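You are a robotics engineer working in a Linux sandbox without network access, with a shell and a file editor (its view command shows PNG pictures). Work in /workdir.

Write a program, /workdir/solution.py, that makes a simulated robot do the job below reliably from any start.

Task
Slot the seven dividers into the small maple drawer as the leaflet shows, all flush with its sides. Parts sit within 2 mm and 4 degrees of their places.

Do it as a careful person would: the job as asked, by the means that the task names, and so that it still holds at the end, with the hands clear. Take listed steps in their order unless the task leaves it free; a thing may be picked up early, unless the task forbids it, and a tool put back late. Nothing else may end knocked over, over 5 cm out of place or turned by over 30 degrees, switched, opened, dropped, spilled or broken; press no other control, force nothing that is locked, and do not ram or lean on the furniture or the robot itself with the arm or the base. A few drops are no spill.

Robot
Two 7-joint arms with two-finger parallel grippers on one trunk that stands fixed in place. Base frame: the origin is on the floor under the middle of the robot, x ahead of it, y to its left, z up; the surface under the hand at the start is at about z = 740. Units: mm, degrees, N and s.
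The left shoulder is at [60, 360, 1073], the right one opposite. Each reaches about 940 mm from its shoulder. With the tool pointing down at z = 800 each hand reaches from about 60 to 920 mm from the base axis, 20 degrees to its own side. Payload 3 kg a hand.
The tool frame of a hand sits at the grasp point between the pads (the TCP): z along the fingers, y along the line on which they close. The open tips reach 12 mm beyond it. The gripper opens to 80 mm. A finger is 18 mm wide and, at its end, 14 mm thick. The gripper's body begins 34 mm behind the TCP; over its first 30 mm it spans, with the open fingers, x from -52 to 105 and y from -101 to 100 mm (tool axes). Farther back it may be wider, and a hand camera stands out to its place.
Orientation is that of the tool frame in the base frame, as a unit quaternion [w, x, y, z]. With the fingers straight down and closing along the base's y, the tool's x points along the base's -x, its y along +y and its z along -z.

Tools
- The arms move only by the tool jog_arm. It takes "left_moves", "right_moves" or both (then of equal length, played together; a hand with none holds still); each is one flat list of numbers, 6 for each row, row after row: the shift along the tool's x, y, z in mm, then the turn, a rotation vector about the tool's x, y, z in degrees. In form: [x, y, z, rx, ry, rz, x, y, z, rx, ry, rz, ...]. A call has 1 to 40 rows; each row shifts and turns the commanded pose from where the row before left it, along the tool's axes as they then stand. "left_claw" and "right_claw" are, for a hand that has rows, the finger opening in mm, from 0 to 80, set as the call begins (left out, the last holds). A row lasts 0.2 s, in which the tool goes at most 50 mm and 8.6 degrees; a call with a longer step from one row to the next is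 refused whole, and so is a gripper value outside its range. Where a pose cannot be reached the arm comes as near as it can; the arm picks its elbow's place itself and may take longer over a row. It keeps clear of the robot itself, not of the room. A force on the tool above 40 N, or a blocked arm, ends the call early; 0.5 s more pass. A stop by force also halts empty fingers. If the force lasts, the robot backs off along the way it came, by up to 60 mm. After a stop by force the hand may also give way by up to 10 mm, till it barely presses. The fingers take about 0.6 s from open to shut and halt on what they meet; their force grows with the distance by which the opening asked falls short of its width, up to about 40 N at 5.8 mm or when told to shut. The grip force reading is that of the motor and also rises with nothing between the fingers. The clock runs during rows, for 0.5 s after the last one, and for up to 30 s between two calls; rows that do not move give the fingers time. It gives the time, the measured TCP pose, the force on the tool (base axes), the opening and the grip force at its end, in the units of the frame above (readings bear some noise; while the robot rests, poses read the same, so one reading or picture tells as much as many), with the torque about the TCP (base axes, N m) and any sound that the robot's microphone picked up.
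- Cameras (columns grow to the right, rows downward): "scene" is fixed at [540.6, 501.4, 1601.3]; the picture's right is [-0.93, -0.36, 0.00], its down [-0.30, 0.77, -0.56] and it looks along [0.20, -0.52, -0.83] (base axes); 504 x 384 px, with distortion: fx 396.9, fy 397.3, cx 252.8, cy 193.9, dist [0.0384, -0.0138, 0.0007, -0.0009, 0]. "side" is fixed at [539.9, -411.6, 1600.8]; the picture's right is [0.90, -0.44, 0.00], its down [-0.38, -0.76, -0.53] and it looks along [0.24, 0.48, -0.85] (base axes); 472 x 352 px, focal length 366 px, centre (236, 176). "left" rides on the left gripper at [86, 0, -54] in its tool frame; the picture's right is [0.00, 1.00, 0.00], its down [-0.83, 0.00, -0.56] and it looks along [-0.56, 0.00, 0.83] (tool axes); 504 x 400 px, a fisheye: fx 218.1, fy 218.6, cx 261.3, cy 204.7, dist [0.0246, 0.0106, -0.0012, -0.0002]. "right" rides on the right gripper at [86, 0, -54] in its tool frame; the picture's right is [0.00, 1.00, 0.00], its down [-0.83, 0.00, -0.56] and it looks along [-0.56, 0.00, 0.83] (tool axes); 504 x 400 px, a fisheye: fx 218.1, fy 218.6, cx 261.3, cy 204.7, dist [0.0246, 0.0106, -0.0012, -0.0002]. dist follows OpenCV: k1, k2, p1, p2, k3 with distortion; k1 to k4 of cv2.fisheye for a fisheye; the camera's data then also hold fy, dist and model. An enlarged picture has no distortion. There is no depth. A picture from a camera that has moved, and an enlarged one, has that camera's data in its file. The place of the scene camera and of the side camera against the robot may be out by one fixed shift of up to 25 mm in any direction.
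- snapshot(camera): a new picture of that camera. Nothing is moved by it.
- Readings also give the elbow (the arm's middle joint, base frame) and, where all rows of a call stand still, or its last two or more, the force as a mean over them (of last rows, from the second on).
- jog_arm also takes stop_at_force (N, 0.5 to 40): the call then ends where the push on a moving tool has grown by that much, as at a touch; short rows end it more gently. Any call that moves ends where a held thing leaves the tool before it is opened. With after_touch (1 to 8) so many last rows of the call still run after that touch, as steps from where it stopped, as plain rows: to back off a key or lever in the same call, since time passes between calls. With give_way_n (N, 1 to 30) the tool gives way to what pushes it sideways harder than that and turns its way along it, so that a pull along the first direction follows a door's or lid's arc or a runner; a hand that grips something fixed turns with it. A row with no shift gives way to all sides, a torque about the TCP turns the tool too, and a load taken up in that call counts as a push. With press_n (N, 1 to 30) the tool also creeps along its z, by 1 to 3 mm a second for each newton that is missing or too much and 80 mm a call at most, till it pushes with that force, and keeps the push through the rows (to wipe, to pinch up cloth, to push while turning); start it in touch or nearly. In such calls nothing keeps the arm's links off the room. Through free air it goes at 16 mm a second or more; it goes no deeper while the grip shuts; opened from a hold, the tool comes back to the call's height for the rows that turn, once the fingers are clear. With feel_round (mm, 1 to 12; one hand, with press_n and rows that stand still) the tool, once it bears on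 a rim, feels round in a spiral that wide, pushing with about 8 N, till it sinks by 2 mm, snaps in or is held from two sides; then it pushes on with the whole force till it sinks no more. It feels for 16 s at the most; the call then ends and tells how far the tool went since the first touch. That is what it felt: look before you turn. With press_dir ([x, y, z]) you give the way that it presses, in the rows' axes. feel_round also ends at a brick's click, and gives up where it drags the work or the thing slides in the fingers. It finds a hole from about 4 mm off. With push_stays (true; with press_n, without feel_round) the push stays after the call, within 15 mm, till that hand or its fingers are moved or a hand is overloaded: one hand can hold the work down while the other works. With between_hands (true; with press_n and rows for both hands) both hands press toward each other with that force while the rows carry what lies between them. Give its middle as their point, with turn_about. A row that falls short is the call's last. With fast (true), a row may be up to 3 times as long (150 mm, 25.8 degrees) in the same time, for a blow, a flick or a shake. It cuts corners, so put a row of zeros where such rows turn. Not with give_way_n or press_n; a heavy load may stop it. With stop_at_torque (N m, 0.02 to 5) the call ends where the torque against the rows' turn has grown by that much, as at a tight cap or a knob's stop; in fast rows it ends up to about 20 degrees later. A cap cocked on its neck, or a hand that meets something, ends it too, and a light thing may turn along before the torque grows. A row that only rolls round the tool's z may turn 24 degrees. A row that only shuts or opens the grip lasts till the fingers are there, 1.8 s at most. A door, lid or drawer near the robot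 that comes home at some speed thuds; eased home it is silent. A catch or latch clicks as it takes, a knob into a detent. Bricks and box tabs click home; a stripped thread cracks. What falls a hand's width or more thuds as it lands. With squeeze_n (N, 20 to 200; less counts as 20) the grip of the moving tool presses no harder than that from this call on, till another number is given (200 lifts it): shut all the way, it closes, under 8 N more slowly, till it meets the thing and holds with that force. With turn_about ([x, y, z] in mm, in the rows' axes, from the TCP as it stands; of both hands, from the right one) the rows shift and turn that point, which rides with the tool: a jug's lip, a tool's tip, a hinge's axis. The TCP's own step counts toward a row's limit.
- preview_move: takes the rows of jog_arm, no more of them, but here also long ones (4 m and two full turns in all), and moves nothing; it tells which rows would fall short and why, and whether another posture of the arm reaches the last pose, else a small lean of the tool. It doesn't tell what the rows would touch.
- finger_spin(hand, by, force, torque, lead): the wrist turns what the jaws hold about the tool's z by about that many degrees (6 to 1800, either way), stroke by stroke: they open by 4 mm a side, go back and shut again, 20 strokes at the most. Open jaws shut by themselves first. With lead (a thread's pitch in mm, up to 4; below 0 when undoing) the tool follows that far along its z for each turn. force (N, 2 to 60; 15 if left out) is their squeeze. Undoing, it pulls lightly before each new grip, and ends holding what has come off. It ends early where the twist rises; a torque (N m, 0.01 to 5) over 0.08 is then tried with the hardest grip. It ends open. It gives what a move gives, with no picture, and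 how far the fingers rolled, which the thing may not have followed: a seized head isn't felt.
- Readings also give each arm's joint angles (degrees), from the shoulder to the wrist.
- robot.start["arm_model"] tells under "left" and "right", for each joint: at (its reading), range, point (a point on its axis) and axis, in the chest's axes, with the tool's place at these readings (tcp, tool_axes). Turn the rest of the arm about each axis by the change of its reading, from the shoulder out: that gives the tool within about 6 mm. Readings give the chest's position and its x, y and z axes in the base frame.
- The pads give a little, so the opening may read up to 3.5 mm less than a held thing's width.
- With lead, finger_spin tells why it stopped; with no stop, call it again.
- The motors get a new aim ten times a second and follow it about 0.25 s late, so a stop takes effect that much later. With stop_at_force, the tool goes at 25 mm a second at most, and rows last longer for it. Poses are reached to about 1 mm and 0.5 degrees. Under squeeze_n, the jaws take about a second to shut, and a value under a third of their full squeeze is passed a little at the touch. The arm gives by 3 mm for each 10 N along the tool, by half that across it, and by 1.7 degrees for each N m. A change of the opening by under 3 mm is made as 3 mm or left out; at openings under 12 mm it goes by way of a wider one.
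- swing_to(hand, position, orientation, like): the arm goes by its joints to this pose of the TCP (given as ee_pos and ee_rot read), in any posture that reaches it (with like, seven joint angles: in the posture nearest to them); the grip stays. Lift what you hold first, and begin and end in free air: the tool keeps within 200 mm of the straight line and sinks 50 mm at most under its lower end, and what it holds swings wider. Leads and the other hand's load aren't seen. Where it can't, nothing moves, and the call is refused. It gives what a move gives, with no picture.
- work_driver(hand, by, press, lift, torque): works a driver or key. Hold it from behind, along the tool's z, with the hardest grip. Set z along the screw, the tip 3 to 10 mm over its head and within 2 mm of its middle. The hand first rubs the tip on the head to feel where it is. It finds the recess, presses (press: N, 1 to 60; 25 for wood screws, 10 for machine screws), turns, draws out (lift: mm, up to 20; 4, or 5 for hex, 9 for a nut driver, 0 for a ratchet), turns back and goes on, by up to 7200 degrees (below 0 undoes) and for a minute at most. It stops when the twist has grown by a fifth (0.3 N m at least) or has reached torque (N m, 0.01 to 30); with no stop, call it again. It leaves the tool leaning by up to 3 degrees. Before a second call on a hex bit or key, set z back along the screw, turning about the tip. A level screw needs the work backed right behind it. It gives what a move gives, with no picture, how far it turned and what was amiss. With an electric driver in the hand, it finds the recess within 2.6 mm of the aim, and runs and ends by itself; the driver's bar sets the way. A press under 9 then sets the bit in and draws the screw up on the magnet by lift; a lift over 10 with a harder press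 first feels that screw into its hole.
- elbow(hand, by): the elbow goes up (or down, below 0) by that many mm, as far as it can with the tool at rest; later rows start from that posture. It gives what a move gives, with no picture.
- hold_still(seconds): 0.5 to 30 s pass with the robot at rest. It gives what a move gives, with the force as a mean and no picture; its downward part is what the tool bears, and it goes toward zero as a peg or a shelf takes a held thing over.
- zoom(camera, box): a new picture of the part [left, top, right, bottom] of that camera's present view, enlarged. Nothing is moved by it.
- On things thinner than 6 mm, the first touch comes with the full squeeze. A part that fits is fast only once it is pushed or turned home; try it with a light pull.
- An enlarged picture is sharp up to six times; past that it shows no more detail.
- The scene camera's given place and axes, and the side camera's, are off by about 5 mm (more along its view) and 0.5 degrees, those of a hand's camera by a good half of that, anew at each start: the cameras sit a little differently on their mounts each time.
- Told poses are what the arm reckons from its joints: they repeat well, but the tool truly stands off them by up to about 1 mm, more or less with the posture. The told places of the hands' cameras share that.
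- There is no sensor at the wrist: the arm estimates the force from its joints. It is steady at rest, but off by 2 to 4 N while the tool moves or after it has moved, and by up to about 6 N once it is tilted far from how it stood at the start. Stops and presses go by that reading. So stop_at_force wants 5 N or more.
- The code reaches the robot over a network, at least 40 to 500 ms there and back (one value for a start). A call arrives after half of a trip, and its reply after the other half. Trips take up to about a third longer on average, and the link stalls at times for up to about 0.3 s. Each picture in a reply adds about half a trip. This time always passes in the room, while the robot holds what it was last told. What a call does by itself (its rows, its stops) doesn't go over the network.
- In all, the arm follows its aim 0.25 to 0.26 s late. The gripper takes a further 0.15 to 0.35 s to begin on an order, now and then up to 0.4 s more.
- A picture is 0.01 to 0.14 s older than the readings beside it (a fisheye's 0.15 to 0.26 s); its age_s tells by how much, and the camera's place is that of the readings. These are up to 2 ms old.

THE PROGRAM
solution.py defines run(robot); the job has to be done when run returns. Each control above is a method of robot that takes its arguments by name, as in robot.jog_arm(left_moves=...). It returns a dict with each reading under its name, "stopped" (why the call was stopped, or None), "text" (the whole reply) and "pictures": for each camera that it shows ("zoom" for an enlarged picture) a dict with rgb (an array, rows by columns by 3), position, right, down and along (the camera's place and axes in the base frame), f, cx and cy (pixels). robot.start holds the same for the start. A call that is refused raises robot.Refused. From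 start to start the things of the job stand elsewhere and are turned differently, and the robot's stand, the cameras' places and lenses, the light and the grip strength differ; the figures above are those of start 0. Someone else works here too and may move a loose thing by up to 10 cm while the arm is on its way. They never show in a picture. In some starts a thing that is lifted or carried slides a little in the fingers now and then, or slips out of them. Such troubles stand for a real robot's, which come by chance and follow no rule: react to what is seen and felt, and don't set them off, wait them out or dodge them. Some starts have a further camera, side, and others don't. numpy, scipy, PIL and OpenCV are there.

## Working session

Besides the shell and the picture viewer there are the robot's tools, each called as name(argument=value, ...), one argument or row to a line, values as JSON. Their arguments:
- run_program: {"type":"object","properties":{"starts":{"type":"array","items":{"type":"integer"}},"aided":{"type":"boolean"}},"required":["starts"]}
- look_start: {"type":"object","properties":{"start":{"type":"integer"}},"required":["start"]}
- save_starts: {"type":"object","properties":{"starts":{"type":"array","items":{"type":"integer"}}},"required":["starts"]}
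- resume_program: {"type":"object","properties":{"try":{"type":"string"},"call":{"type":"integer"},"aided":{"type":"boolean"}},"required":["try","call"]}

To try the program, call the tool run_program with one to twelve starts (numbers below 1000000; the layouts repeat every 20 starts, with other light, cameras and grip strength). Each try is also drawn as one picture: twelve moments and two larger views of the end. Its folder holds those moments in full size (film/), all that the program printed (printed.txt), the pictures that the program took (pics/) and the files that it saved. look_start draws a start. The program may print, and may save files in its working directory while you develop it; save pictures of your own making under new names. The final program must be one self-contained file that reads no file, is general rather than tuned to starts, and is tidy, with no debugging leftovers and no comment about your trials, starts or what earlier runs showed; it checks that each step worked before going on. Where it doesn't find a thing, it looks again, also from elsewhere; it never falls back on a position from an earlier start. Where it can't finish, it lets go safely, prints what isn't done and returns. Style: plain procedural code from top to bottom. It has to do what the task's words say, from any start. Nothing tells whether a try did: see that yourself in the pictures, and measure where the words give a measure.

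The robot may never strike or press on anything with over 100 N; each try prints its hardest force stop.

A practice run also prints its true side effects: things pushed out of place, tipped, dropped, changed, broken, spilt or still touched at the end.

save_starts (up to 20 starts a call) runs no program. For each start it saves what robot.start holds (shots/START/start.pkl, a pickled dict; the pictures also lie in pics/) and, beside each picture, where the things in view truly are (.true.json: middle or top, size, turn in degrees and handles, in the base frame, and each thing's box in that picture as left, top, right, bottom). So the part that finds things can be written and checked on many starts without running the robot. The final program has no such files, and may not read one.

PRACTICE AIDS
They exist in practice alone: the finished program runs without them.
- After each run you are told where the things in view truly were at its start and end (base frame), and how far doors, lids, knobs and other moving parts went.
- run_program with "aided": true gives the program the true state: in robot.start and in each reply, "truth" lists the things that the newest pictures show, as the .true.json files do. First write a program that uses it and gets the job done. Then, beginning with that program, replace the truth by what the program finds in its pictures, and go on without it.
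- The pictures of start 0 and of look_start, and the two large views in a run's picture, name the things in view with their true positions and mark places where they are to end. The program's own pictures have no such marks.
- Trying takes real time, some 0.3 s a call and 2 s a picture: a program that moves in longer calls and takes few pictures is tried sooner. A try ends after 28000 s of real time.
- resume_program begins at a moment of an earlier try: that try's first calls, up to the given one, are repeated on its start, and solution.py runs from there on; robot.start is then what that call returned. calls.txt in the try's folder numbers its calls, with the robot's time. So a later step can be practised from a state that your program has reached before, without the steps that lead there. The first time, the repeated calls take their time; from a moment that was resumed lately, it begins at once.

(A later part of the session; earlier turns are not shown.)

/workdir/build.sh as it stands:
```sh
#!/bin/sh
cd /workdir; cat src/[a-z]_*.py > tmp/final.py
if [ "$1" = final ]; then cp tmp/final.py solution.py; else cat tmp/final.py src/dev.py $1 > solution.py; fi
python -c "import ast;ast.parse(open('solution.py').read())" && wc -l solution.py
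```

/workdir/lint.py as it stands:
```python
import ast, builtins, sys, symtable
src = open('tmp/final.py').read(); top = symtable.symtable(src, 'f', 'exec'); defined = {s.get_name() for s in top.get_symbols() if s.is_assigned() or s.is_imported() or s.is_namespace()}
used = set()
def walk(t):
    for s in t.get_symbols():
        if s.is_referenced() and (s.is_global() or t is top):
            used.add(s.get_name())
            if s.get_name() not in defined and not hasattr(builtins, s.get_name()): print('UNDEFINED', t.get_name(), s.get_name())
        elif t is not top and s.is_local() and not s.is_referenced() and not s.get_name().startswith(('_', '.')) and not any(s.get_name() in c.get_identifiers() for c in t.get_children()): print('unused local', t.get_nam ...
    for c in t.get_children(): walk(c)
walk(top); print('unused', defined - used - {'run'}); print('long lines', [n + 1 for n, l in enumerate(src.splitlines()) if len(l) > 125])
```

resume_program(
  try="027_start115",
  call=261,
)

```text
start 115: the program ran to its end; ended at 736 s after 67 calls; force stops 0; side effects: none; picture: runs/028_start115/film.png
truly, at the start (base frame, mm): small maple drawer middle [591.0, 99.0, 782.0], turned -92.0 degrees; cross divider middle [581.0, 311.0, 773.0], turned -4.0 degrees; long divider middle [585.0, 366.0, 773.0], turned -4.0 degrees; long divider middle [590.0, -163.0, 773.0], turned 0.0 degrees; cross divider middle [590.0, -108.0, 773.0], turned 0.0 degrees; short divider middle [529.0, 425.0, 773.0], turned -4.0 degrees; short divider middle [530.0, -218.0, 773.0], turned 0.0 degrees; short divider middle [650.0, -218.0, 773.0], turned 0.0 degrees; right divider board middle [590.0, -163.0, 751.0], turned -90.0 degrees; left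 divider board middle [585.0, 366.0, 751.0], turned -94.0 degrees
truly, at the end (base frame, mm): small maple drawer middle [591.0, 100.0, 782.0], turned -92.0 degrees; cross divider middle [663.0, 97.0, 775.0], turned -92.0 degrees; long divider middle [614.0, 144.0, 775.0], turned -2.0 degrees; long divider middle [611.0, 54.0, 775.0], turned -2.0 degrees; cross divider middle [561.0, 101.0, 775.0], turned 88.0 degrees; short divider middle [700.0, 95.0, 775.0], turned 178.0 degrees; short divider middle [615.0, 181.0, 775.0], turned -92.0 degrees; short divider middle [610.0, 16.0, 775.0], turned 88.0 degrees; left divider board middle [585.0, 366.0, 751.0], turned -94.0 degrees; right divider board middle [590.0, -163.0, 751.0], turned -90.0 degrees
ft board', np.float64(0.83), 2197), ('right board', np.float64(0.84), 1259)]
   found True t=620.7 v5 call 20 [ 434.3   248.94  743.54   -4.52 -152.56   91.72] seated False rel seat [ 271.68 -142.63  -59.73 -117.82    1.17   -0.8 ]
   choice ('left', 'w 70.5 open 80 cost 22 hold at [ -0.  -11.  -41.5] z [0.   0.97 0.26] x [-0.    0.26 -0.97]', 'passes', 1)
   closed t=638.5 v5 call 26 left w 70.5 open 80 cost 22 hold at [ -0.  -11.  -41.5] z [0.   0.97 0.26] x [-0.    0.26 -0.97] reads 69.9 F [-1.   2.5 -0.1] J [-17, 20, 25, 150, -59, 25, -30]
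   moved {'step': 5, 'stop_at_force': 25} [436.3 280.4 834.2] [-0.9  3.1 -3.4]
!! hand_over t=645.0 v5 call 29 left
   find_held t=657.8 v7 call 34 m 0.70/106 change [ 0.56 -1.15  1.27 -0.19  1.06 -0.24]
   closed t=666.6 v7 call 38 right w 9.0 open 28 cost 0 hold at [  0.   0. -10.] z [ 0.  0. -1.] x [-1.  0. -0.] reads 9.0 F [-0.1  0.2  2.3] J [124, -36, -75, 144, 63, -13, -188]
   handed True right t=676.6 v7 call 42 J [-33, -26, 16, 151, 9, 55, -24] [124, -36, -75, 144, 63, -13, -188]
   !! travel short right [703.25  91.26 879.21  -2.59] [ 49.36 -18.47 -51.93  -7.16  -7.55 -31.82] 786
   H v9 t=682.7 x 41.6 y [-1.6 33.3] z [92.3 84. ] F [-3.  -0.8  0.8] | grip [ 0.43  0.78  8.94 -0.38 -0.02] m 0.91 s 0.76 !! SLID | drawer 0.75/1422 d [ 0.83  0.83 -0.51  0.25] | miss [-0. -0.  0.  0. -0. -0.]
   !! travel short right [703.73  91.6  879.69  -2.31] [-1.6  -0.12 -2.44 -0.28 -0.25  0.08] 786
   H v11 t=699.1 x 0.6 y [-0.  -0.2] z [29.7 37.2] F [-1.4 -1.7 -0.5] | grip [ 0.22  0.8   9.01 -0.34 -0.02] m 0.92 s 0.95 | drawer 0.69/1158 d [ 0.7  -0.31  0.93  0.07] | miss [ 0.  0.  0.  0. -0. -0.]
     v13 t=707.8 x 1.3 y [0.4 0.1] z [-4.8  2.1] F [-1.1 -3.2  0.6] | grip [ 0.04  0.72  9.07 -0.25 -0.19] m 0.97 s 1.05 | drawer 0.73/973 d [-0.06  0.4   0.05  0.  ] | miss [ 0.4  0.2 -0.2  0.  -0.1  0.1]
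     v15 t=714.5 x 0.7 y [-0.5  0.2] z [-7.4 -7.2] F [-1.6  0.1  0.6] | grip [-0.52  0.81  9.02 -0.02  0.04] m 0.95 s 0.96 | drawer 0.69/959 d [-0.27 -0.39 -0.01  0.02] | miss [ 0.3 -0.1  0.1  0.2 -0.1 -0.3]
     v17 t=721.6 x -0.4 y [-0.3 -0.1] z [-54.9 -54.9] F [-1.8  0.   2.4] | grip [-0.36  0.81  9.03 -0.09  0.05] m 0.91 s 0.97 | drawer 0.78/547 d [-0.03  0.32  0.09 -0.07] | miss [-0.2  0.5 -2.3  0.3  0.1 -0. ]
   seat-check t=729.6 v19 call 65 short m 0.81 s 0.47 n 86 d [ 0.26 -0.11  0.44 -0.02  0.38 -0.02] drawer drawer 0.75/931 d [ 0.15 -0.42 -0.24  0.07]
RESULT True
Not done: these dividers are not in the drawer: short.
```

resume_program(
  try="027_start121",
  call=211,
)

```text
start 121: the program ran to its end; ended at 665 s after 91 calls; force stops 0; side effects: none; picture: runs/029_start121/film.png
truly, at the start (base frame, mm): small maple drawer middle [587.0, -71.0, 782.0], turned -91.0 degrees; cross divider middle [569.0, 157.0, 773.0], turned -10.0 degrees; long divider middle [578.0, 211.0, 773.0], turned -10.0 degrees; long divider middle [595.0, -315.0, 773.0], turned 0.0 degrees; cross divider middle [595.0, -260.0, 773.0], turned 0.0 degrees; short divider middle [529.0, 275.0, 773.0], turned -10.0 degrees; short divider middle [535.0, -370.0, 773.0], turned 0.0 degrees; short divider middle [655.0, -370.0, 773.0], turned 0.0 degrees; right divider board middle [595.0, -315.0, 751.0], turned -90.0 degrees; left divider board middle [578.0, 211.0, 751.0], turned -100.0 degrees
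truly, at the end (base frame, mm): small maple drawer middle [584.0, -72.0, 782.0], turned -91.0 degrees; cross divider middle [657.0, -73.0, 775.0], turned -91.0 degrees; long divider middle [606.0, -27.0, 775.0], turned -1.0 degrees; long divider middle [606.0, -117.0, 775.0], turned -1.0 degrees; cross divider middle [555.0, -72.0, 775.0], turned 89.0 degrees; short divider middle [607.0, 11.0, 775.0], turned -91.0 degrees; short divider middle [534.0, -370.0, 773.0], turned 0.0 degrees; short divider middle [509.0, -221.0, 759.0], turned -1.0 degrees; right divider board middle [594.0, -314.0, 751.0], turned -90.0 degrees; left divider board middle [578.0, 211.0, 751.0], turned -100.0 degrees
at [ 595.9 -231.4  793.6]
   moved {'step': 2, 'stop_at_force': 8} [ 595.9 -231.4  793.6] [-0.9  0.4  1. ]
   moved {'step': 5, 'stop_at_force': 25} [ 356.4 -249.5  791.8] [ 0.8 -0.6 -1. ]
!! search t=462.9 v0 call 7 right short last [ 382.36 -219.94  744.31 -130.25    0.82   -0.5 ]
   find_fallen None [('drawer', np.float64(0.79), 5293), ('left board', np.float64(0.87), 1334), ('right board', np.float64(0.82), 2380)]
   find_fallen None [('drawer', np.float64(0.78), 8101), ('left board', np.float64(0.84), 1512), ('right board', np.float64(0.81), 1796)]
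   find_fallen (np.float64(0.8), 376) [('drawer', np.float64(0.76), 5197), ('left board', np.float64(0.84), 418), ('right board', np.float64(0.77), 2773)]
   found True t=528.7 v15 call 38 [ 618.65 -200.36  742.39 -129.66    0.52   -0.89] seated False rel seat [-46.65 -14.86 -60.21 -97.59  97.04 -46.38]
   choice None
!! drag t=528.7 v15 call 38 ('right', array([ 618.07, -229.43,  784.35,    0.  ,   -0.  ,   89.27]), array([-239.26,  -18.83,    0.  ])) from [ 618.26 -221.53  759.95]
!! drag t=528.7 v15 call 38 ('right', array([ 618.07, -229.43,  784.35,    0.  ,   -0.  ,   89.27]), array([-239.26,  -18.83,    0.  ])) from [ 618.26 -221.53  759.95]
   !! t=553.0 right stopped in row 12 (right hand): the force on the tool changed by as much as was asked; the commanded pose now lies on the row's line, as far along as  F [-1.2 -0.9  1.5] w 0.0 at [ 616.8 -229.3  791.5]
   moved {'step': 2, 'stop_at_force': 8} [ 616.8 -229.3  791.5] [-1.2 -0.9  1.5]
   moved {'step': 5, 'stop_at_force': 25} [ 377.1 -247.4  789.9] [-0.1 -0.6 -0.1]
!! search t=565.0 v15 call 47 right short last [ 379.39 -219.19  742.39 -129.66    0.52   -0.89]
   find_fallen None [('drawer', np.float64(0.79), 5272), ('left board', np.float64(0.89), 1331), ('right board', np.float64(0.84), 2383)]
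   find_fallen None [('drawer', np.float64(0.78), 8098), ('left board', np.float64(0.82), 1513), ('right board', np.float64(0.82), 1791)]
   find_fallen None [('drawer', np.float64(0.79), 5201), ('left board', np.float64(0.85), 409), ('right board', np.float64(0.8), 2773)]
   find_fallen None [('drawer', np.float64(0.78), 4995), ('left board', np.float64(0.87), 1334), ('right board', np.float64(0.82), 2359)]
   found False t=653.1 v35 call 88 [ 379.39 -219.19  742.39 -129.66    0.52   -0.89] seated False rel seat [-68.09 224.12 -61.23 -97.7   97.11 -46.52]
A short divider was lost.
RESULT False
Not done: these dividers are not in the drawer: short, short.
```

```bash
cd /workdir; ls runs | tail -3; grep -n "max(370" src/h_recover.py; grep -n '> 0.6 and' src/g_search.py; ls runs/029_start121 | head -30; ls runs/029_start121/pics | head -60 | tr '\n' ' '; head -8 runs/029_start121/printed.txt | cut -c1-220; cat off.py
```

```text
027_start128
028_start115
029_start121
146:    nearest = max(370, min(board["pose"][0, 3] for board in job["boards"]) - 330) - points[:, 0].mean()
124:    return best if best and best["match"] > 0.6 and best["seen"] > 100 else None
F015.pkl
F035.pkl
S000.pkl
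S015.pkl
calls.txt
film
film.png
pics
printed.txt
solution.py
v001.pkl
v002.pkl
v003.pkl
v004.pkl
v005.pkl
v006.pkl
v007.pkl
v008.pkl
v009.pkl
v010.pkl
v011.pkl
v012.pkl
v013.pkl
v014.pkl
v015.pkl
v016.pkl
v017.pkl
v018.pkl
v019.pkl
v020.pkl
253_right.json 253_right.png 257_scene.json 257_scene.png 260_scene.json 260_scene.png 263_right.json 263_right.png 265_right.json 265_right.png 267_right.json 267_right.png 269_right.json 269_right.png 271_right.json 271_right.png 274_right.json 274_right.png 276_right.json 276_right.png 278_right.json 278_right.png 280_right.json 280_right.png 282_right.json 282_right.png 284_right.json 284_right.png 286_right.json 286_right.png 289_right.json 289_right.png 291_right.json 291_right.png 293_right.json 293_right.png 300_scene.json 300_scene.png 303_scene.json 303_scene.png 306_right.json 306_right.png 308_right.json 308_right.png 310_right.json 310_right.png 312_right.json 312_right.png 314_right.json 314_right.png 316_right.json 316_right.png 319_right.json 319_right.png 321_right.json 321_right.png 323_right.json 323_right.png 325_right.json 325_right.png !! drag t=438.2 v0 call 0 ('right', array([ 596.51, -230.38,  786.49,    3.11,   -3.16,   89.06]), array([-239.26,  -18.83,    0.  ])) from [ 621.32 -222.09  762.08]
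!! drag t=438.2 v0 call 0 ('right', array([ 596.51, -230.38,  786.49,    3.11,   -3.16,   89.06]), array([-239.26,  -18.83,    0.  ])) from [ 621.32 -222.09  762.08]
   !! t=450.9 right stopped in row 13 (right hand): the force on the tool changed by as much as was asked; the commanded pose now lies on the row's line, as far along as  F [-0.9  0.4  1. ] w 0.0 at [ 595.9 -231.4  793.6
   moved {'step': 2, 'stop_at_force': 8} [ 595.9 -231.4  793.6] [-0.9  0.4  1. ]
   moved {'step': 5, 'stop_at_force': 25} [ 356.4 -249.5  791.8] [ 0.8 -0.6 -1. ]
!! search t=462.9 v0 call 7 right short last [ 382.36 -219.94  744.31 -130.25    0.82   -0.5 ]
   find_fallen None [('drawer', np.float64(0.79), 5293), ('left board', np.float64(0.87), 1334), ('right board', np.float64(0.82), 2380)]
   find_fallen None [('drawer', np.float64(0.78), 8101), ('left board', np.float64(0.84), 1512), ('right board', np.float64(0.81), 1796)]
import glob
for _f in sorted(glob.glob('/workdir/src/[a-z]_*.py')): exec(open(_f).read())
import pickle,glob,time,sys
np.set_printoptions(precision=2,suppress=True,linewidth=170)
def load(d,n): 
    v=pickle.load(open(glob.glob(f'{d}/v{n:03d}*.pkl')[0],'rb')); v['smooth']=cv2.GaussianBlur(v['rgb'].astype(np.float32),(0,0),0.6); return v
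def overlay(v,things,sc=2):
    im=cv2.resize(v['rgb'][:,:,::-1],None,fx=sc,fy=sc,interpolation=cv2.INTER_CUBIC)
    for t in things:
        P=carry(t['pose'],t['shape']['points']); P=P[in_sight(v,P,things)]
        for u in project(v,carry(inverse(v['eye']),P)): cv2.circle(im,tuple((((u+.5)*sc-.5)*16).astype(int)),14,(255,0,0) if t['kind']=='drawer' else (0,0,255),-1,cv2.LINE_AA,4)
    return im
def sheet(ims,cols,out='/workdir/tmp/a.png'):
    H=max(i.shape[0] for i in ims); W=max(i.shape[1] for i in ims)
    ims=[np.pad(i,((0,H-i.shape[0]),(0,W-i.shape[1]),(0,0))) for i in ims]
    while len(ims)%cols: ims.append(np.zeros_like(ims[0]))
    cv2.imwrite(out,np.vstack([np.hstack(ims[r:r+cols]) for r in range(0,len(ims),cols)]))
```

View /workdir/runs/029_start121/film.png

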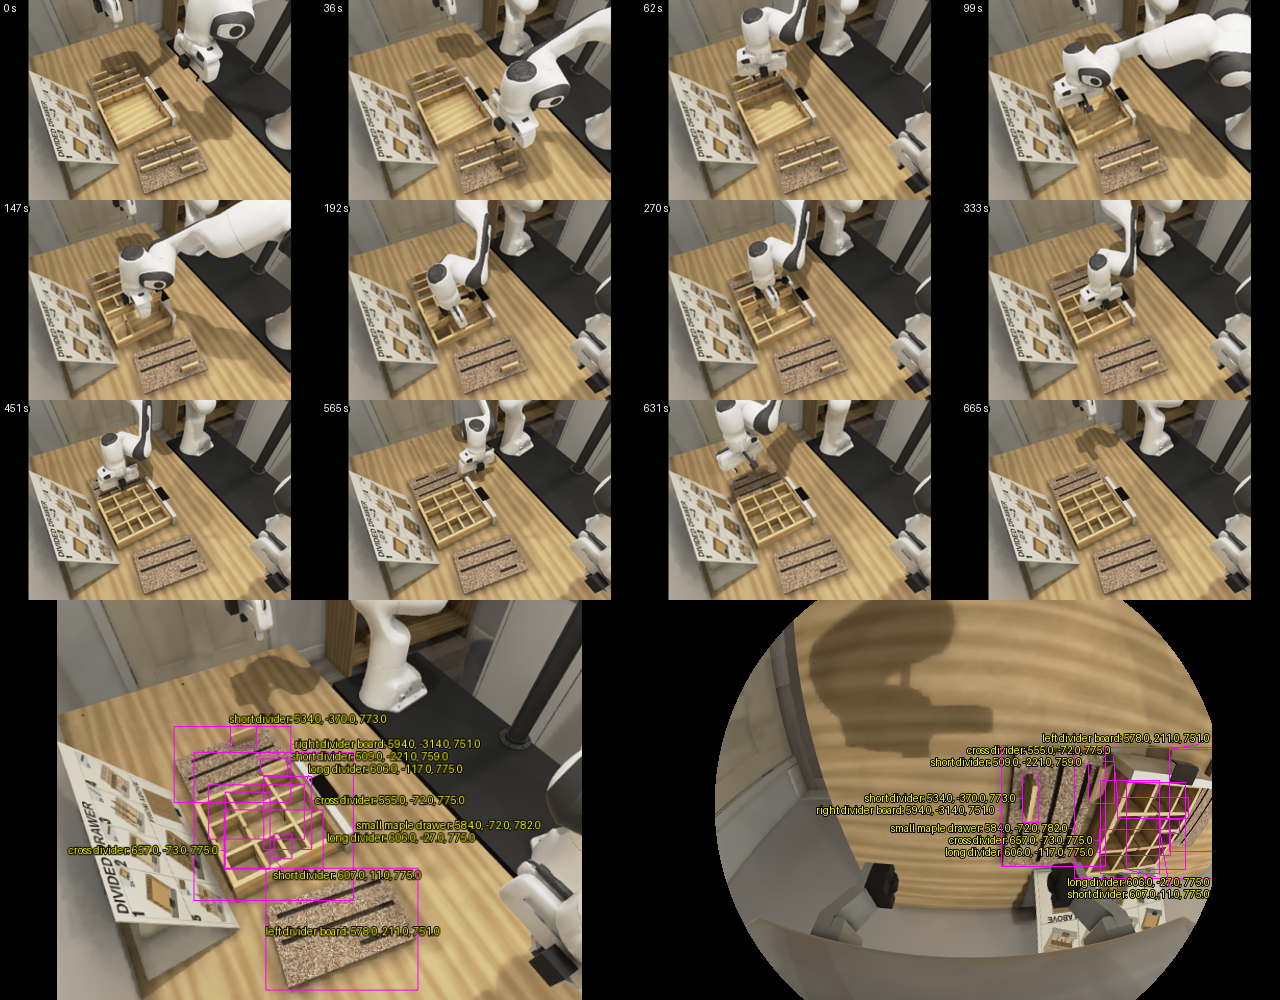

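```bash
cd /workdir; ./build.sh final; python lint.py | grep -v 'unused local'; awk 'length>120' solution.py | wc -l; grep -nE 'open\(|pickle|truth|import ' solution.py; grep -n '#' solution.py; md5sum solution.py
```

```text
1548 solution.py
unused {'divider_shape'}
long lines []
0
1:import contextlib
2:import functools
3:import itertools
5:import cv2
6:import numpy as np
7:from scipy.optimize import least_squares
8:from scipy.spatial.transform import Rotation
16:# What stands on each board (kind, x, y), and the leaflet's steps with their seats in the drawer (x, y, yaw).
25:# ---------------------------------------------------------------- frames
77:# ---------------------------------------------------------------- shapes
231:# ---------------------------------------------------------------- seeing
415:# ---------------------------------------------------------------- the arms and their cameras
590:# ---------------------------------------------------------------- finding the things
592:# How far a fit may move a thing (mm and degrees), and how far off it seeks edges in each of its rounds (mm).
719:# ---------------------------------------------------------------- reach, and drawing the drawer near
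819:# ---------------------------------------------------------------- taking and slotting a divider
1033:# ---------------------------------------------------------------- finding a divider that has fallen
1221:# ---------------------------------------------------------------- picking a divider up and getting it upright
1466:# ---------------------------------------------------------------- the job
697dcdb1264765ad71c1983a0ea6ee93  solution.py
```

run_program(
  starts=[132,133,134,135,136,137,138,139,140,141,142,143],
)

```text
start 132: the program ran to its end; ended at 540 s after 237 calls; force stops 0; side effects: none; picture: runs/030_start132/film.png
truly, at the start (base frame, mm): small maple drawer middle [689.0, 85.0, 782.0], turned 94.0 degrees; cross divider middle [696.0, 315.0, 773.0], turned 6.0 degrees; long divider middle [691.0, 370.0, 773.0], turned 6.0 degrees; long divider middle [695.0, -165.0, 773.0], turned 0.0 degrees; cross divider middle [695.0, -110.0, 773.0], turned 0.0 degrees; short divider middle [625.0, 418.0, 773.0], turned 6.0 degrees; short divider middle [635.0, -220.0, 773.0], turned 0.0 degrees; short divider middle [755.0, -220.0, 773.0], turned 0.0 degrees; right divider board middle [695.0, -165.0, 751.0], turned -90.0 degrees; left divider board middle [691.0, 370.0, 751.0], turned -84.0 degrees
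truly, at the end (base frame, mm): small maple drawer middle [676.0, 84.0, 782.0], turned 94.0 degrees; cross divider middle [604.0, 79.0, 775.0], turned -86.0 degrees; long divider middle [651.0, 127.0, 775.0], turned -176.0 degrees; long divider middle [658.0, 38.0, 775.0], turned -176.0 degrees; cross divider middle [705.0, 86.0, 775.0], turned 94.0 degrees; short divider middle [649.0, 165.0, 775.0], turned -86.0 degrees; short divider middle [660.0, 1.0, 775.0], turned 94.0 degrees; short divider middle [567.0, 77.0, 775.0], turned 4.0 degrees; left divider board middle [691.0, 370.0, 751.0], turned -84.0 degrees
All seven dividers are in.

start 133: the program ran to its end; ended at 456 s after 217 calls; force stops 0; side effects: none; picture: runs/030_start133/film.png
truly, at the start (base frame, mm): small maple drawer middle [642.0, 119.0, 782.0], turned -91.0 degrees; cross divider middle [630.0, 319.0, 773.0], turned 0.0 degrees; long divider middle [630.0, 374.0, 773.0], turned 0.0 degrees; long divider middle [633.0, -156.0, 773.0], turned -2.0 degrees; cross divider middle [635.0, -101.0, 773.0], turned -2.0 degrees; short divider middle [570.0, 429.0, 773.0], turned 0.0 degrees; short divider middle [572.0, -209.0, 773.0], turned -2.0 degrees; short divider middle [692.0, -212.0, 773.0], turned -2.0 degrees; right divider board middle [633.0, -156.0, 751.0], turned -92.0 degrees; left divider board middle [630.0, 374.0, 751.0], turned -90.0 degrees
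truly, at the end (base frame, mm): small maple drawer middle [641.0, 119.0, 782.0], turned -91.0 degrees; cross divider middle [713.0, 118.0, 775.0], turned -91.0 degrees; long divider middle [663.0, 164.0, 775.0], turned -1.0 degrees; long divider middle [662.0, 74.0, 775.0], turned -1.0 degrees; cross divider middle [611.0, 120.0, 775.0], turned -91.0 degrees; short divider middle [750.0, 118.0, 775.0], turned -1.0 degrees; short divider middle [664.0, 202.0, 775.0], turned -91.0 degrees; short divider middle [661.0, 37.0, 775.0], turned 89.0 degrees; left divider board middle [630.0, 374.0, 751.0], turned -90.0 degrees
All seven dividers are in.

start 134: the program ran to its end; ended at 694 s after 330 calls; force stops 0; side effects: none; picture: runs/030_start134/film.png
truly, at the start (base frame, mm): small maple drawer middle [794.0, 33.0, 782.0], turned -86.0 degrees; cross divider middle [791.0, 255.0, 773.0], turned 0.0 degrees; long divider middle [792.0, 310.0, 773.0], turned 0.0 degrees; long divider middle [795.0, -215.0, 773.0], turned 0.0 degrees; cross divider middle [795.0, -160.0, 773.0], turned 0.0 degrees; short divider middle [732.0, 365.0, 773.0], turned 0.0 degrees; short divider middle [735.0, -270.0, 773.0], turned 0.0 degrees; short divider middle [855.0, -270.0, 773.0], turned 0.0 degrees; left divider board middle [792.0, 310.0, 751.0], turned -90.0 degrees
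truly, at the end (base frame, mm): 
All seven dividers are in.

start 135: the program ran to its end; ended at 461 s after 217 calls; force stops 0; side effects: none; picture: runs/030_start135/film.png
truly, at the start (base frame, mm): small maple drawer middle [591.0, 99.0, 782.0], turned -92.0 degrees; cross divider middle [581.0, 311.0, 773.0], turned -4.0 degrees; long divider middle [585.0, 366.0, 773.0], turned -4.0 degrees; long divider middle [590.0, -163.0, 773.0], turned 0.0 degrees; cross divider middle [590.0, -108.0, 773.0], turned 0.0 degrees; short divider middle [529.0, 425.0, 773.0], turned -4.0 degrees; short divider middle [530.0, -218.0, 773.0], turned 0.0 degrees; short divider middle [650.0, -218.0, 773.0], turned 0.0 degrees; left divider board middle [585.0, 366.0, 751.0], turned -94.0 degrees; right divider board middle [590.0, -163.0, 751.0], turned -90.0 degrees; drawer leaflet middle [877.0, 134.0, 873.0], turned -90.0 degrees
truly, at the end (base frame, mm): small maple drawer middle [588.0, 99.0, 782.0], turned -92.0 degrees; cross divider middle [660.0, 96.0, 775.0], turned -92.0 degrees; long divider middle [611.0, 143.0, 775.0], turned -2.0 degrees; long divider middle [608.0, 53.0, 775.0], turned -2.0 degrees; cross divider middle [558.0, 100.0, 775.0], turned 88.0 degrees; short divider middle [697.0, 95.0, 775.0], turned -2.0 degrees; short divider middle [613.0, 180.0, 775.0], turned -92.0 degrees; short divider middle [606.0, 16.0, 775.0], turned 88.0 degrees; left divider board middle [585.0, 366.0, 751.0], turned -94.0 degrees; right divider board middle [590.0, -163.0, 751.0], turned -90.0 degrees
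All seven dividers are in.

start 136: the program ran to its end; ended at 485 s after 217 calls; force stops 0; side effects: none; picture: runs/030_start136/film.png
truly, at the start (base frame, mm): small maple drawer middle [583.0, 146.0, 782.0], turned -84.0 degrees; cross divider middle [595.0, 360.0, 773.0], turned 0.0 degrees; long divider middle [595.0, 415.0, 773.0], turned 0.0 degrees; long divider middle [592.0, -111.0, 773.0], turned 0.0 degrees; cross divider middle [591.0, -56.0, 773.0], turned 0.0 degrees; short divider middle [535.0, 470.0, 773.0], turned 0.0 degrees; short divider middle [532.0, -166.0, 773.0], turned 0.0 degrees; short divider middle [652.0, -165.0, 773.0], turned 0.0 degrees; right divider board middle [592.0, -111.0, 751.0], turned -90.0 degrees; left divider board middle [595.0, 415.0, 751.0], turned -90.0 degrees
truly, at the end (base frame, mm): small maple drawer middle [582.0, 147.0, 782.0], turned -84.0 degrees; cross divider middle [654.0, 154.0, 775.0], turned -84.0 degrees; long divider middle [599.0, 194.0, 775.0], turned 6.0 degrees; long divider middle [608.0, 104.0, 775.0], turned 6.0 degrees; cross divider middle [553.0, 144.0, 775.0], turned -84.0 degrees; short divider middle [691.0, 158.0, 775.0], turned 6.0 degrees; short divider middle [596.0, 231.0, 775.0], turned -85.0 degrees; short divider middle [612.0, 67.0, 775.0], turned 96.0 degrees; left divider board middle [595.0, 415.0, 751.0], turned -90.0 degrees
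All seven dividers are in.

start 137: the program ran to its end; ended at 512 s after 258 calls; force stops 0; side effects: none; picture: runs/030_start137/film.png
truly, at the start (base frame, mm): small maple drawer middle [739.0, 87.0, 782.0], turned -94.0 degrees; cross divider middle [723.0, 289.0, 773.0], turned -2.0 degrees; long divider middle [725.0, 344.0, 773.0], turned -2.0 degrees; long divider middle [745.0, -165.0, 773.0], turned 0.0 degrees; cross divider middle [745.0, -110.0, 773.0], turned 0.0 degrees; short divider middle [666.0, 401.0, 773.0], turned -2.0 degrees; short divider middle [685.0, -220.0, 773.0], turned 0.0 degrees; short divider middle [805.0, -220.0, 773.0], turned 0.0 degrees; right divider board middle [745.0, -165.0, 751.0], turned -90.0 degrees; left divider board middle [725.0, 344.0, 751.0], turned -92.0 degrees
truly, at the end (base frame, mm): small maple drawer middle [725.0, 87.0, 782.0], turned -94.0 degrees; cross divider middle [797.0, 82.0, 775.0], turned -94.0 degrees; long divider middle [750.0, 130.0, 775.0], turned -4.0 degrees; long divider middle [743.0, 40.0, 775.0], turned -4.0 degrees; cross divider middle [696.0, 89.0, 775.0], turned 86.0 degrees; short divider middle [752.0, 168.0, 775.0], turned -94.0 degrees; short divider middle [835.0, 79.0, 775.0], turned -4.0 degrees; short divider middle [741.0, 3.0, 775.0], turned 85.0 degrees; left divider board middle [725.0, 344.0, 751.0], turned -92.0 degrees
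All seven dividers are in.

start 138: the program ran to its end; ended at 449 s after 217 calls; force stops 0; side effects: none; picture: runs/030_start138/film.png
truly, at the start (base frame, mm): small maple drawer middle [605.0, 115.0, 782.0], turned -89.0 degrees; cross divider middle [595.0, 310.0, 773.0], turned 0.0 degrees; long divider middle [595.0, 365.0, 773.0], turned 0.0 degrees; long divider middle [579.0, -160.0, 773.0], turned 3.0 degrees; cross divider middle [576.0, -105.0, 773.0], turned 3.0 degrees; short divider middle [535.0, 420.0, 773.0], turned 0.0 degrees; short divider middle [522.0, -219.0, 773.0], turned 3.0 degrees; short divider middle [642.0, -211.0, 773.0], turned 3.0 degrees; right divider board middle [579.0, -160.0, 751.0], turned -87.0 degrees; left divider board middle [595.0, 365.0, 751.0], turned -90.0 degrees; drawer leaflet middle [873.0, 100.0, 873.0], turned -90.0 degrees
truly, at the end (base frame, mm): small maple drawer middle [602.0, 116.0, 782.0], turned -89.0 degrees; cross divider middle [675.0, 118.0, 775.0], turned -89.0 degrees; long divider middle [623.0, 162.0, 775.0], turned 1.0 degrees; long divider middle [625.0, 72.0, 775.0], turned 1.0 degrees; cross divider middle [573.0, 116.0, 775.0], turned -89.0 degrees; short divider middle [712.0, 118.0, 775.0], turned 1.0 degrees; short divider middle [622.0, 199.0, 775.0], turned -89.0 degrees; short divider middle [626.0, 35.0, 775.0], turned 91.0 degrees; left divider board middle [595.0, 365.0, 751.0], turned -90.0 degrees; right divider board middle [579.0, -160.0, 751.0], turned -87.0 degrees
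All seven dividers are in.

start 139: the program ran to its end; ended at 411 s after 216 calls; force stops 0; side effects: none; picture: runs/030_start139/film.png
truly, at the start (base frame, mm): small maple drawer middle [603.0, -11.0, 782.0], turned -89.0 degrees; cross divider middle [571.0, 201.0, 773.0], turned -7.0 degrees; long divider middle [578.0, 256.0, 773.0], turned -7.0 degrees; long divider middle [595.0, -265.0, 773.0], turned 0.0 degrees; cross divider middle [595.0, -210.0, 773.0], turned 0.0 degrees; short divider middle [525.0, 318.0, 773.0], turned -7.0 degrees; short divider middle [535.0, -320.0, 773.0], turned 0.0 degrees; short divider middle [655.0, -320.0, 773.0], turned 0.0 degrees; right divider board middle [595.0, -265.0, 751.0], turned -90.0 degrees; left divider board middle [578.0, 256.0, 751.0], turned -97.0 degrees; drawer leaflet middle [873.0, 0.0, 873.0], turned -90.0 degrees
truly, at the end (base frame, mm): small maple drawer middle [600.0, -12.0, 782.0], turned -88.0 degrees; cross divider middle [673.0, -10.0, 775.0], turned -88.0 degrees; long divider middle [621.0, 34.0, 775.0], turned 2.0 degrees; long divider middle [623.0, -56.0, 776.0], turned 2.0 degrees; cross divider middle [571.0, -13.0, 775.0], turned 92.0 degrees; short divider middle [619.0, 71.0, 775.0], turned -88.0 degrees; short divider middle [710.0, -9.0, 775.0], turned 2.0 degrees; short divider middle [625.0, -94.0, 775.0], turned 92.0 degrees; left divider board middle [578.0, 256.0, 751.0], turned -97.0 degrees; right divider board middle [595.0, -265.0, 751.0], turned -90.0 degrees
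All seven dividers are in.

start 140: the program ran to its end; ended at 635 s after 263 calls; force stops 0; side effects: none; picture: runs/030_start140/film.png
truly, at the start (base frame, mm): small maple drawer middle [800.0, 38.0, 782.0], turned -88.0 degrees; cross divider middle [783.0, 245.0, 773.0], turned -4.0 degrees; long divider middle [788.0, 300.0, 773.0], turned -4.0 degrees; long divider middle [795.0, -213.0, 773.0], turned -2.0 degrees; cross divider middle [797.0, -158.0, 773.0], turned -2.0 degrees; short divider middle [732.0, 359.0, 773.0], turned -4.0 degrees; short divider middle [733.0, -265.0, 773.0], turned -2.0 degrees; short divider middle [853.0, -270.0, 773.0], turned -2.0 degrees; left divider board middle [788.0, 300.0, 751.0], turned -94.0 degrees; right divider board middle [795.0, -213.0, 751.0], turned -92.0 degrees
truly, at the end (base frame, mm): small maple drawer middle [785.0, 35.0, 782.0], turned -88.0 degrees; cross divider middle [857.0, 38.0, 775.0], turned -88.0 degrees; long divider middle [804.0, 81.0, 775.0], turned 2.0 degrees; long divider middle [808.0, -9.0, 775.0], turned 2.0 degrees; cross divider middle [756.0, 34.0, 775.0], turned 92.0 degrees; short divider middle [804.0, 119.0, 775.0], turned -87.0 degrees; short divider middle [895.0, 40.0, 775.0], turned 2.0 degrees; short divider middle [810.0, -46.0, 775.0], turned 92.0 degrees
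All seven dividers are in.

start 141: the program ran to its end; ended at 554 s after 236 calls; force stops 0; side effects: none; picture: runs/030_start141/film.png
truly, at the start (base frame, mm): small maple drawer middle [587.0, -71.0, 782.0], turned -91.0 degrees; cross divider middle [569.0, 157.0, 773.0], turned -10.0 degrees; long divider middle [578.0, 211.0, 773.0], turned -10.0 degrees; long divider middle [595.0, -315.0, 773.0], turned 0.0 degrees; cross divider middle [595.0, -260.0, 773.0], turned 0.0 degrees; short divider middle [529.0, 275.0, 773.0], turned -10.0 degrees; short divider middle [535.0, -370.0, 773.0], turned 0.0 degrees; short divider middle [655.0, -370.0, 773.0], turned 0.0 degrees; right divider board middle [595.0, -315.0, 751.0], turned -90.0 degrees; left divider board middle [578.0, 211.0, 751.0], turned -100.0 degrees; drawer leaflet middle [861.0, -96.0, 873.0], turned -89.0 degrees
truly, at the end (base frame, mm): small maple drawer middle [584.0, -71.0, 782.0], turned -90.0 degrees; cross divider middle [657.0, -72.0, 775.0], turned -90.0 degrees; long divider middle [606.0, -26.0, 775.0], turned 0.0 degrees; long divider middle [606.0, -116.0, 775.0], turned -1.0 degrees; cross divider middle [555.0, -71.0, 775.0], turned 90.0 degrees; short divider middle [606.0, 12.0, 775.0], turned -91.0 degrees; short divider middle [694.0, -72.0, 775.0], turned 0.0 degrees; short divider middle [605.0, -153.0, 775.0], turned 89.0 degrees; right divider board middle [595.0, -315.0, 751.0], turned -90.0 degrees; left divider board middle [578.0, 211.0, 751.0], turned -100.0 degrees
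All seven dividers are in.

start 142: the program ran to its end; ended at 485 s after 232 calls; force stops 0; side effects: none; picture: runs/030_start142/film.png
truly, at the start (base frame, mm): small maple drawer middle [681.0, -29.0, 782.0], turned -90.0 degrees; cross divider middle [695.0, 160.0, 773.0], turned 0.0 degrees; long divider middle [695.0, 215.0, 773.0], turned 0.0 degrees; long divider middle [685.0, -288.0, 773.0], turned -2.0 degrees; cross divider middle [687.0, -233.0, 773.0], turned -2.0 degrees; short divider middle [635.0, 270.0, 773.0], turned 0.0 degrees; short divider middle [623.0, -341.0, 773.0], turned -2.0 degrees; short divider middle [743.0, -346.0, 773.0], turned -2.0 degrees; left divider board middle [695.0, 215.0, 751.0], turned -90.0 degrees; right divider board middle [685.0, -288.0, 751.0], turned -92.0 degrees
truly, at the end (base frame, mm): 
All seven dividers are in.

start 143: the program ran to its end; ended at 485 s after 233 calls; force stops 0; side effects: none; picture: runs/030_start143/film.png
truly, at the start (base frame, mm): small maple drawer middle [734.0, 67.0, 782.0], turned -91.0 degrees; cross divider middle [742.0, 261.0, 773.0], turned -1.0 degrees; long divider middle [743.0, 316.0, 773.0], turned -1.0 degrees; long divider middle [736.0, -216.0, 773.0], turned -5.0 degrees; cross divider middle [741.0, -161.0, 773.0], turned -5.0 degrees; short divider middle [684.0, 372.0, 773.0], turned -1.0 degrees; short divider middle [671.0, -265.0, 773.0], turned -5.0 degrees; short divider middle [791.0, -277.0, 773.0], turned -5.0 degrees; left divider board middle [743.0, 316.0, 751.0], turned -91.0 degrees; right divider board middle [736.0, -216.0, 751.0], turned -95.0 degrees
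truly, at the end (base frame, mm): 
All seven dividers are in.
```

View /workdir/runs/030_start134/film.png

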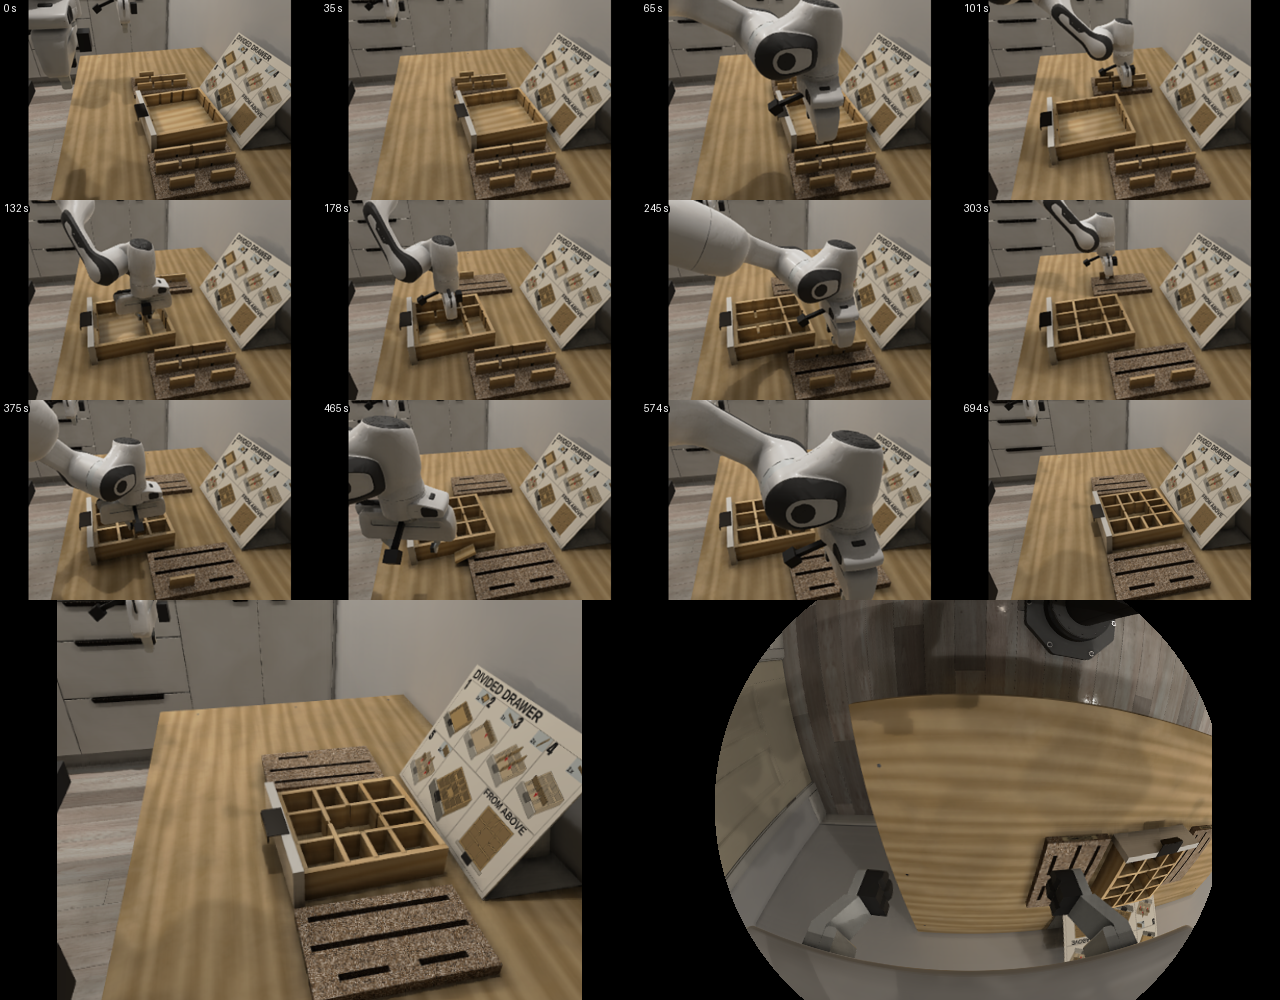

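View /workdir/runs/030_start142/film.png

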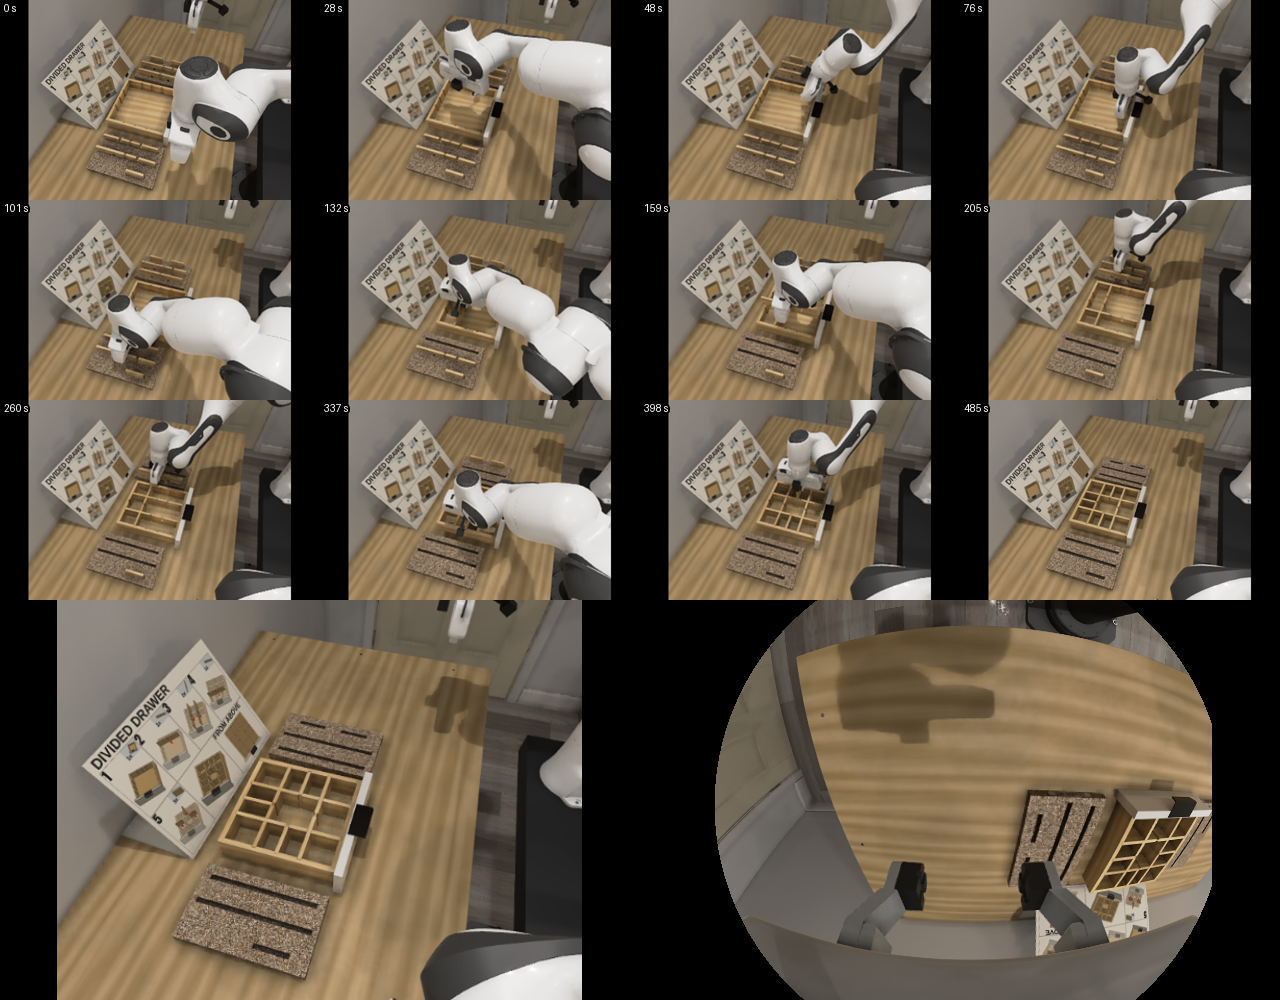

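View /workdir/runs/030_start143/film.png

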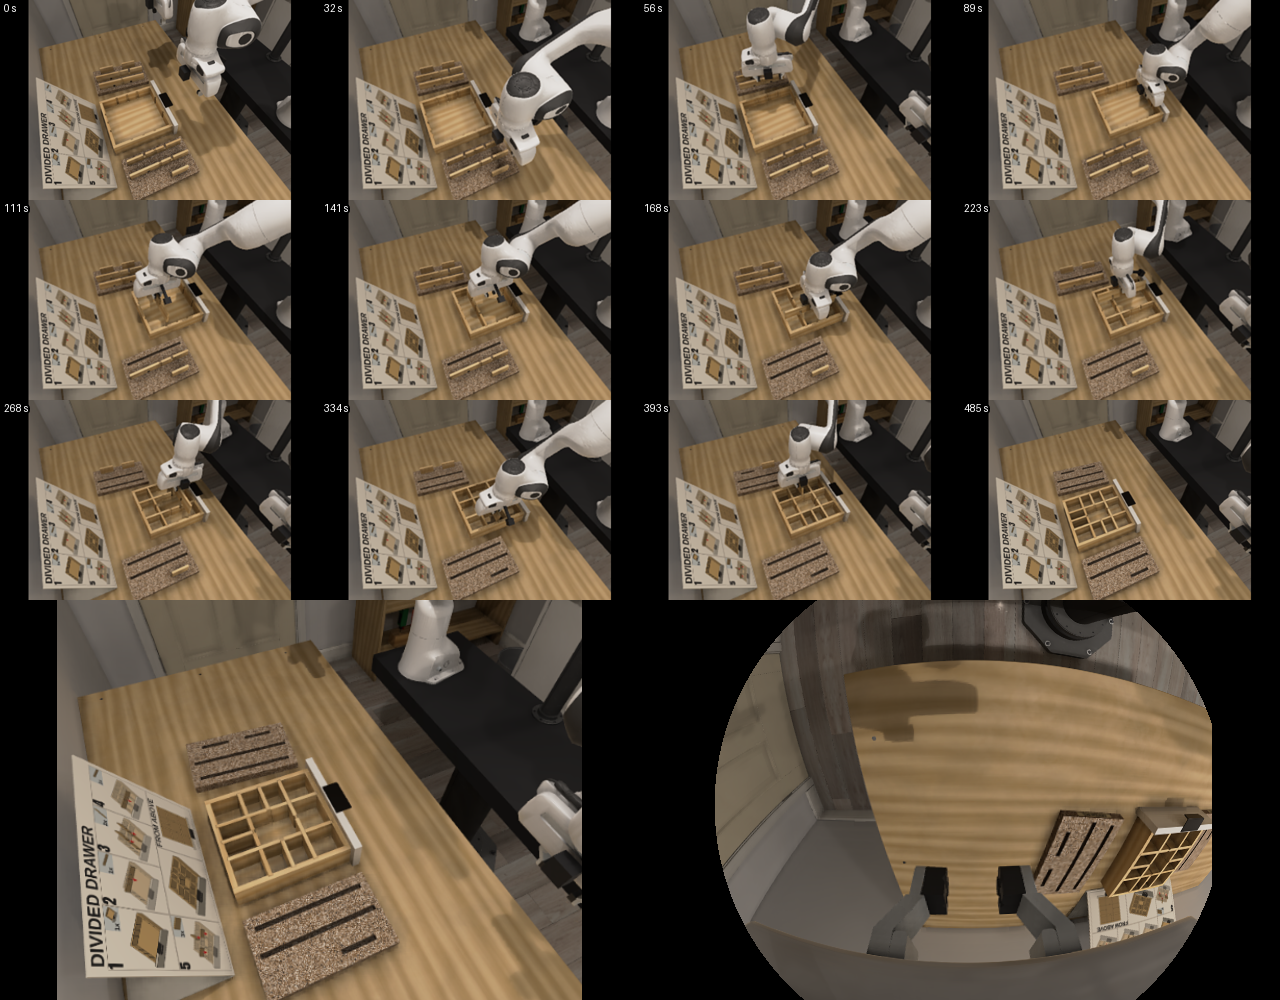

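```bash
cd /workdir; ls runs/030_start134 runs/030_start134/film; for d in runs/030_*; do echo $d $(awk '{print $4}' $d/calls.txt | sort | uniq -c | tr '\n' ' ') "|" $(cat $d/printed.txt); done; sed -n 10,24p solution.py
```

```text
runs/030_start134:
calls.txt
film
film.png
pics
printed.txt
solution.py

runs/030_start134/film:
00_0s.png
01_35s.png
02_65s.png
03_101s.png
04_132s.png
05_178s.png
06_245s.png
07_303s.png
08_375s.png
09_465s.png
10_574s.png
11_694s.png
runs/030_start132 136 jog_arm 58 snapshot 1 swing_to 42 zoom | All seven dividers are in.
runs/030_start133 121 jog_arm 54 snapshot 42 zoom | All seven dividers are in.
runs/030_start134 207 jog_arm 81 snapshot 42 zoom | All seven dividers are in.
runs/030_start135 121 jog_arm 54 snapshot 42 zoom | All seven dividers are in.
runs/030_start136 121 jog_arm 54 snapshot 42 zoom | All seven dividers are in.
runs/030_start137 151 jog_arm 64 snapshot 43 zoom | All seven dividers are in.
runs/030_start138 121 jog_arm 54 snapshot 42 zoom | All seven dividers are in.
runs/030_start139 120 jog_arm 54 snapshot 42 zoom | All seven dividers are in.
runs/030_start140 156 jog_arm 64 snapshot 43 zoom | All seven dividers are in.
runs/030_start141 135 jog_arm 59 snapshot 42 zoom | All seven dividers are in.
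runs/030_start142 132 jog_arm 58 snapshot 42 zoom | All seven dividers are in.
runs/030_start143 133 jog_arm 58 snapshot 42 zoom | All seven dividers are in.
HANDS = ("left", "right")
HEIGHT, THICKNESS = 55.0, 9.0
LONG_Y, CROSS_X, LAP_DEPTH = 45.0, 51.0, 27.0
HALF_LENGTH = {"cross up": 117.5, "cross down": 117.5, "long": 123.5, "short": 35.25}
RIM_OVER_TABLE, RACK_OVER_TABLE = 64.0, 61.0

# What stands on each board (kind, x, y), and the leaflet's steps with their seats in the drawer (x, y, yaw).
RACKS = {"left": [("cross up", 0, -55), ("long", 0, 0), ("short", -60, 55)],
         "right": [("cross down", 0, 55), ("long", 0, 0), ("short", -60, -55), ("short", 60, -55)]}
LEAFLET = [("cross up", [(CROSS_X, 0, 90)]),
           ("long", [(0, LONG_Y, 0), (0, -LONG_Y, 0)]),
           ("cross down", [(-CROSS_X, 0, 90)]),
           ("short", [(0, 82.25, -90), (0, -82.25, 90), (88.25, 0, 180)])]
```

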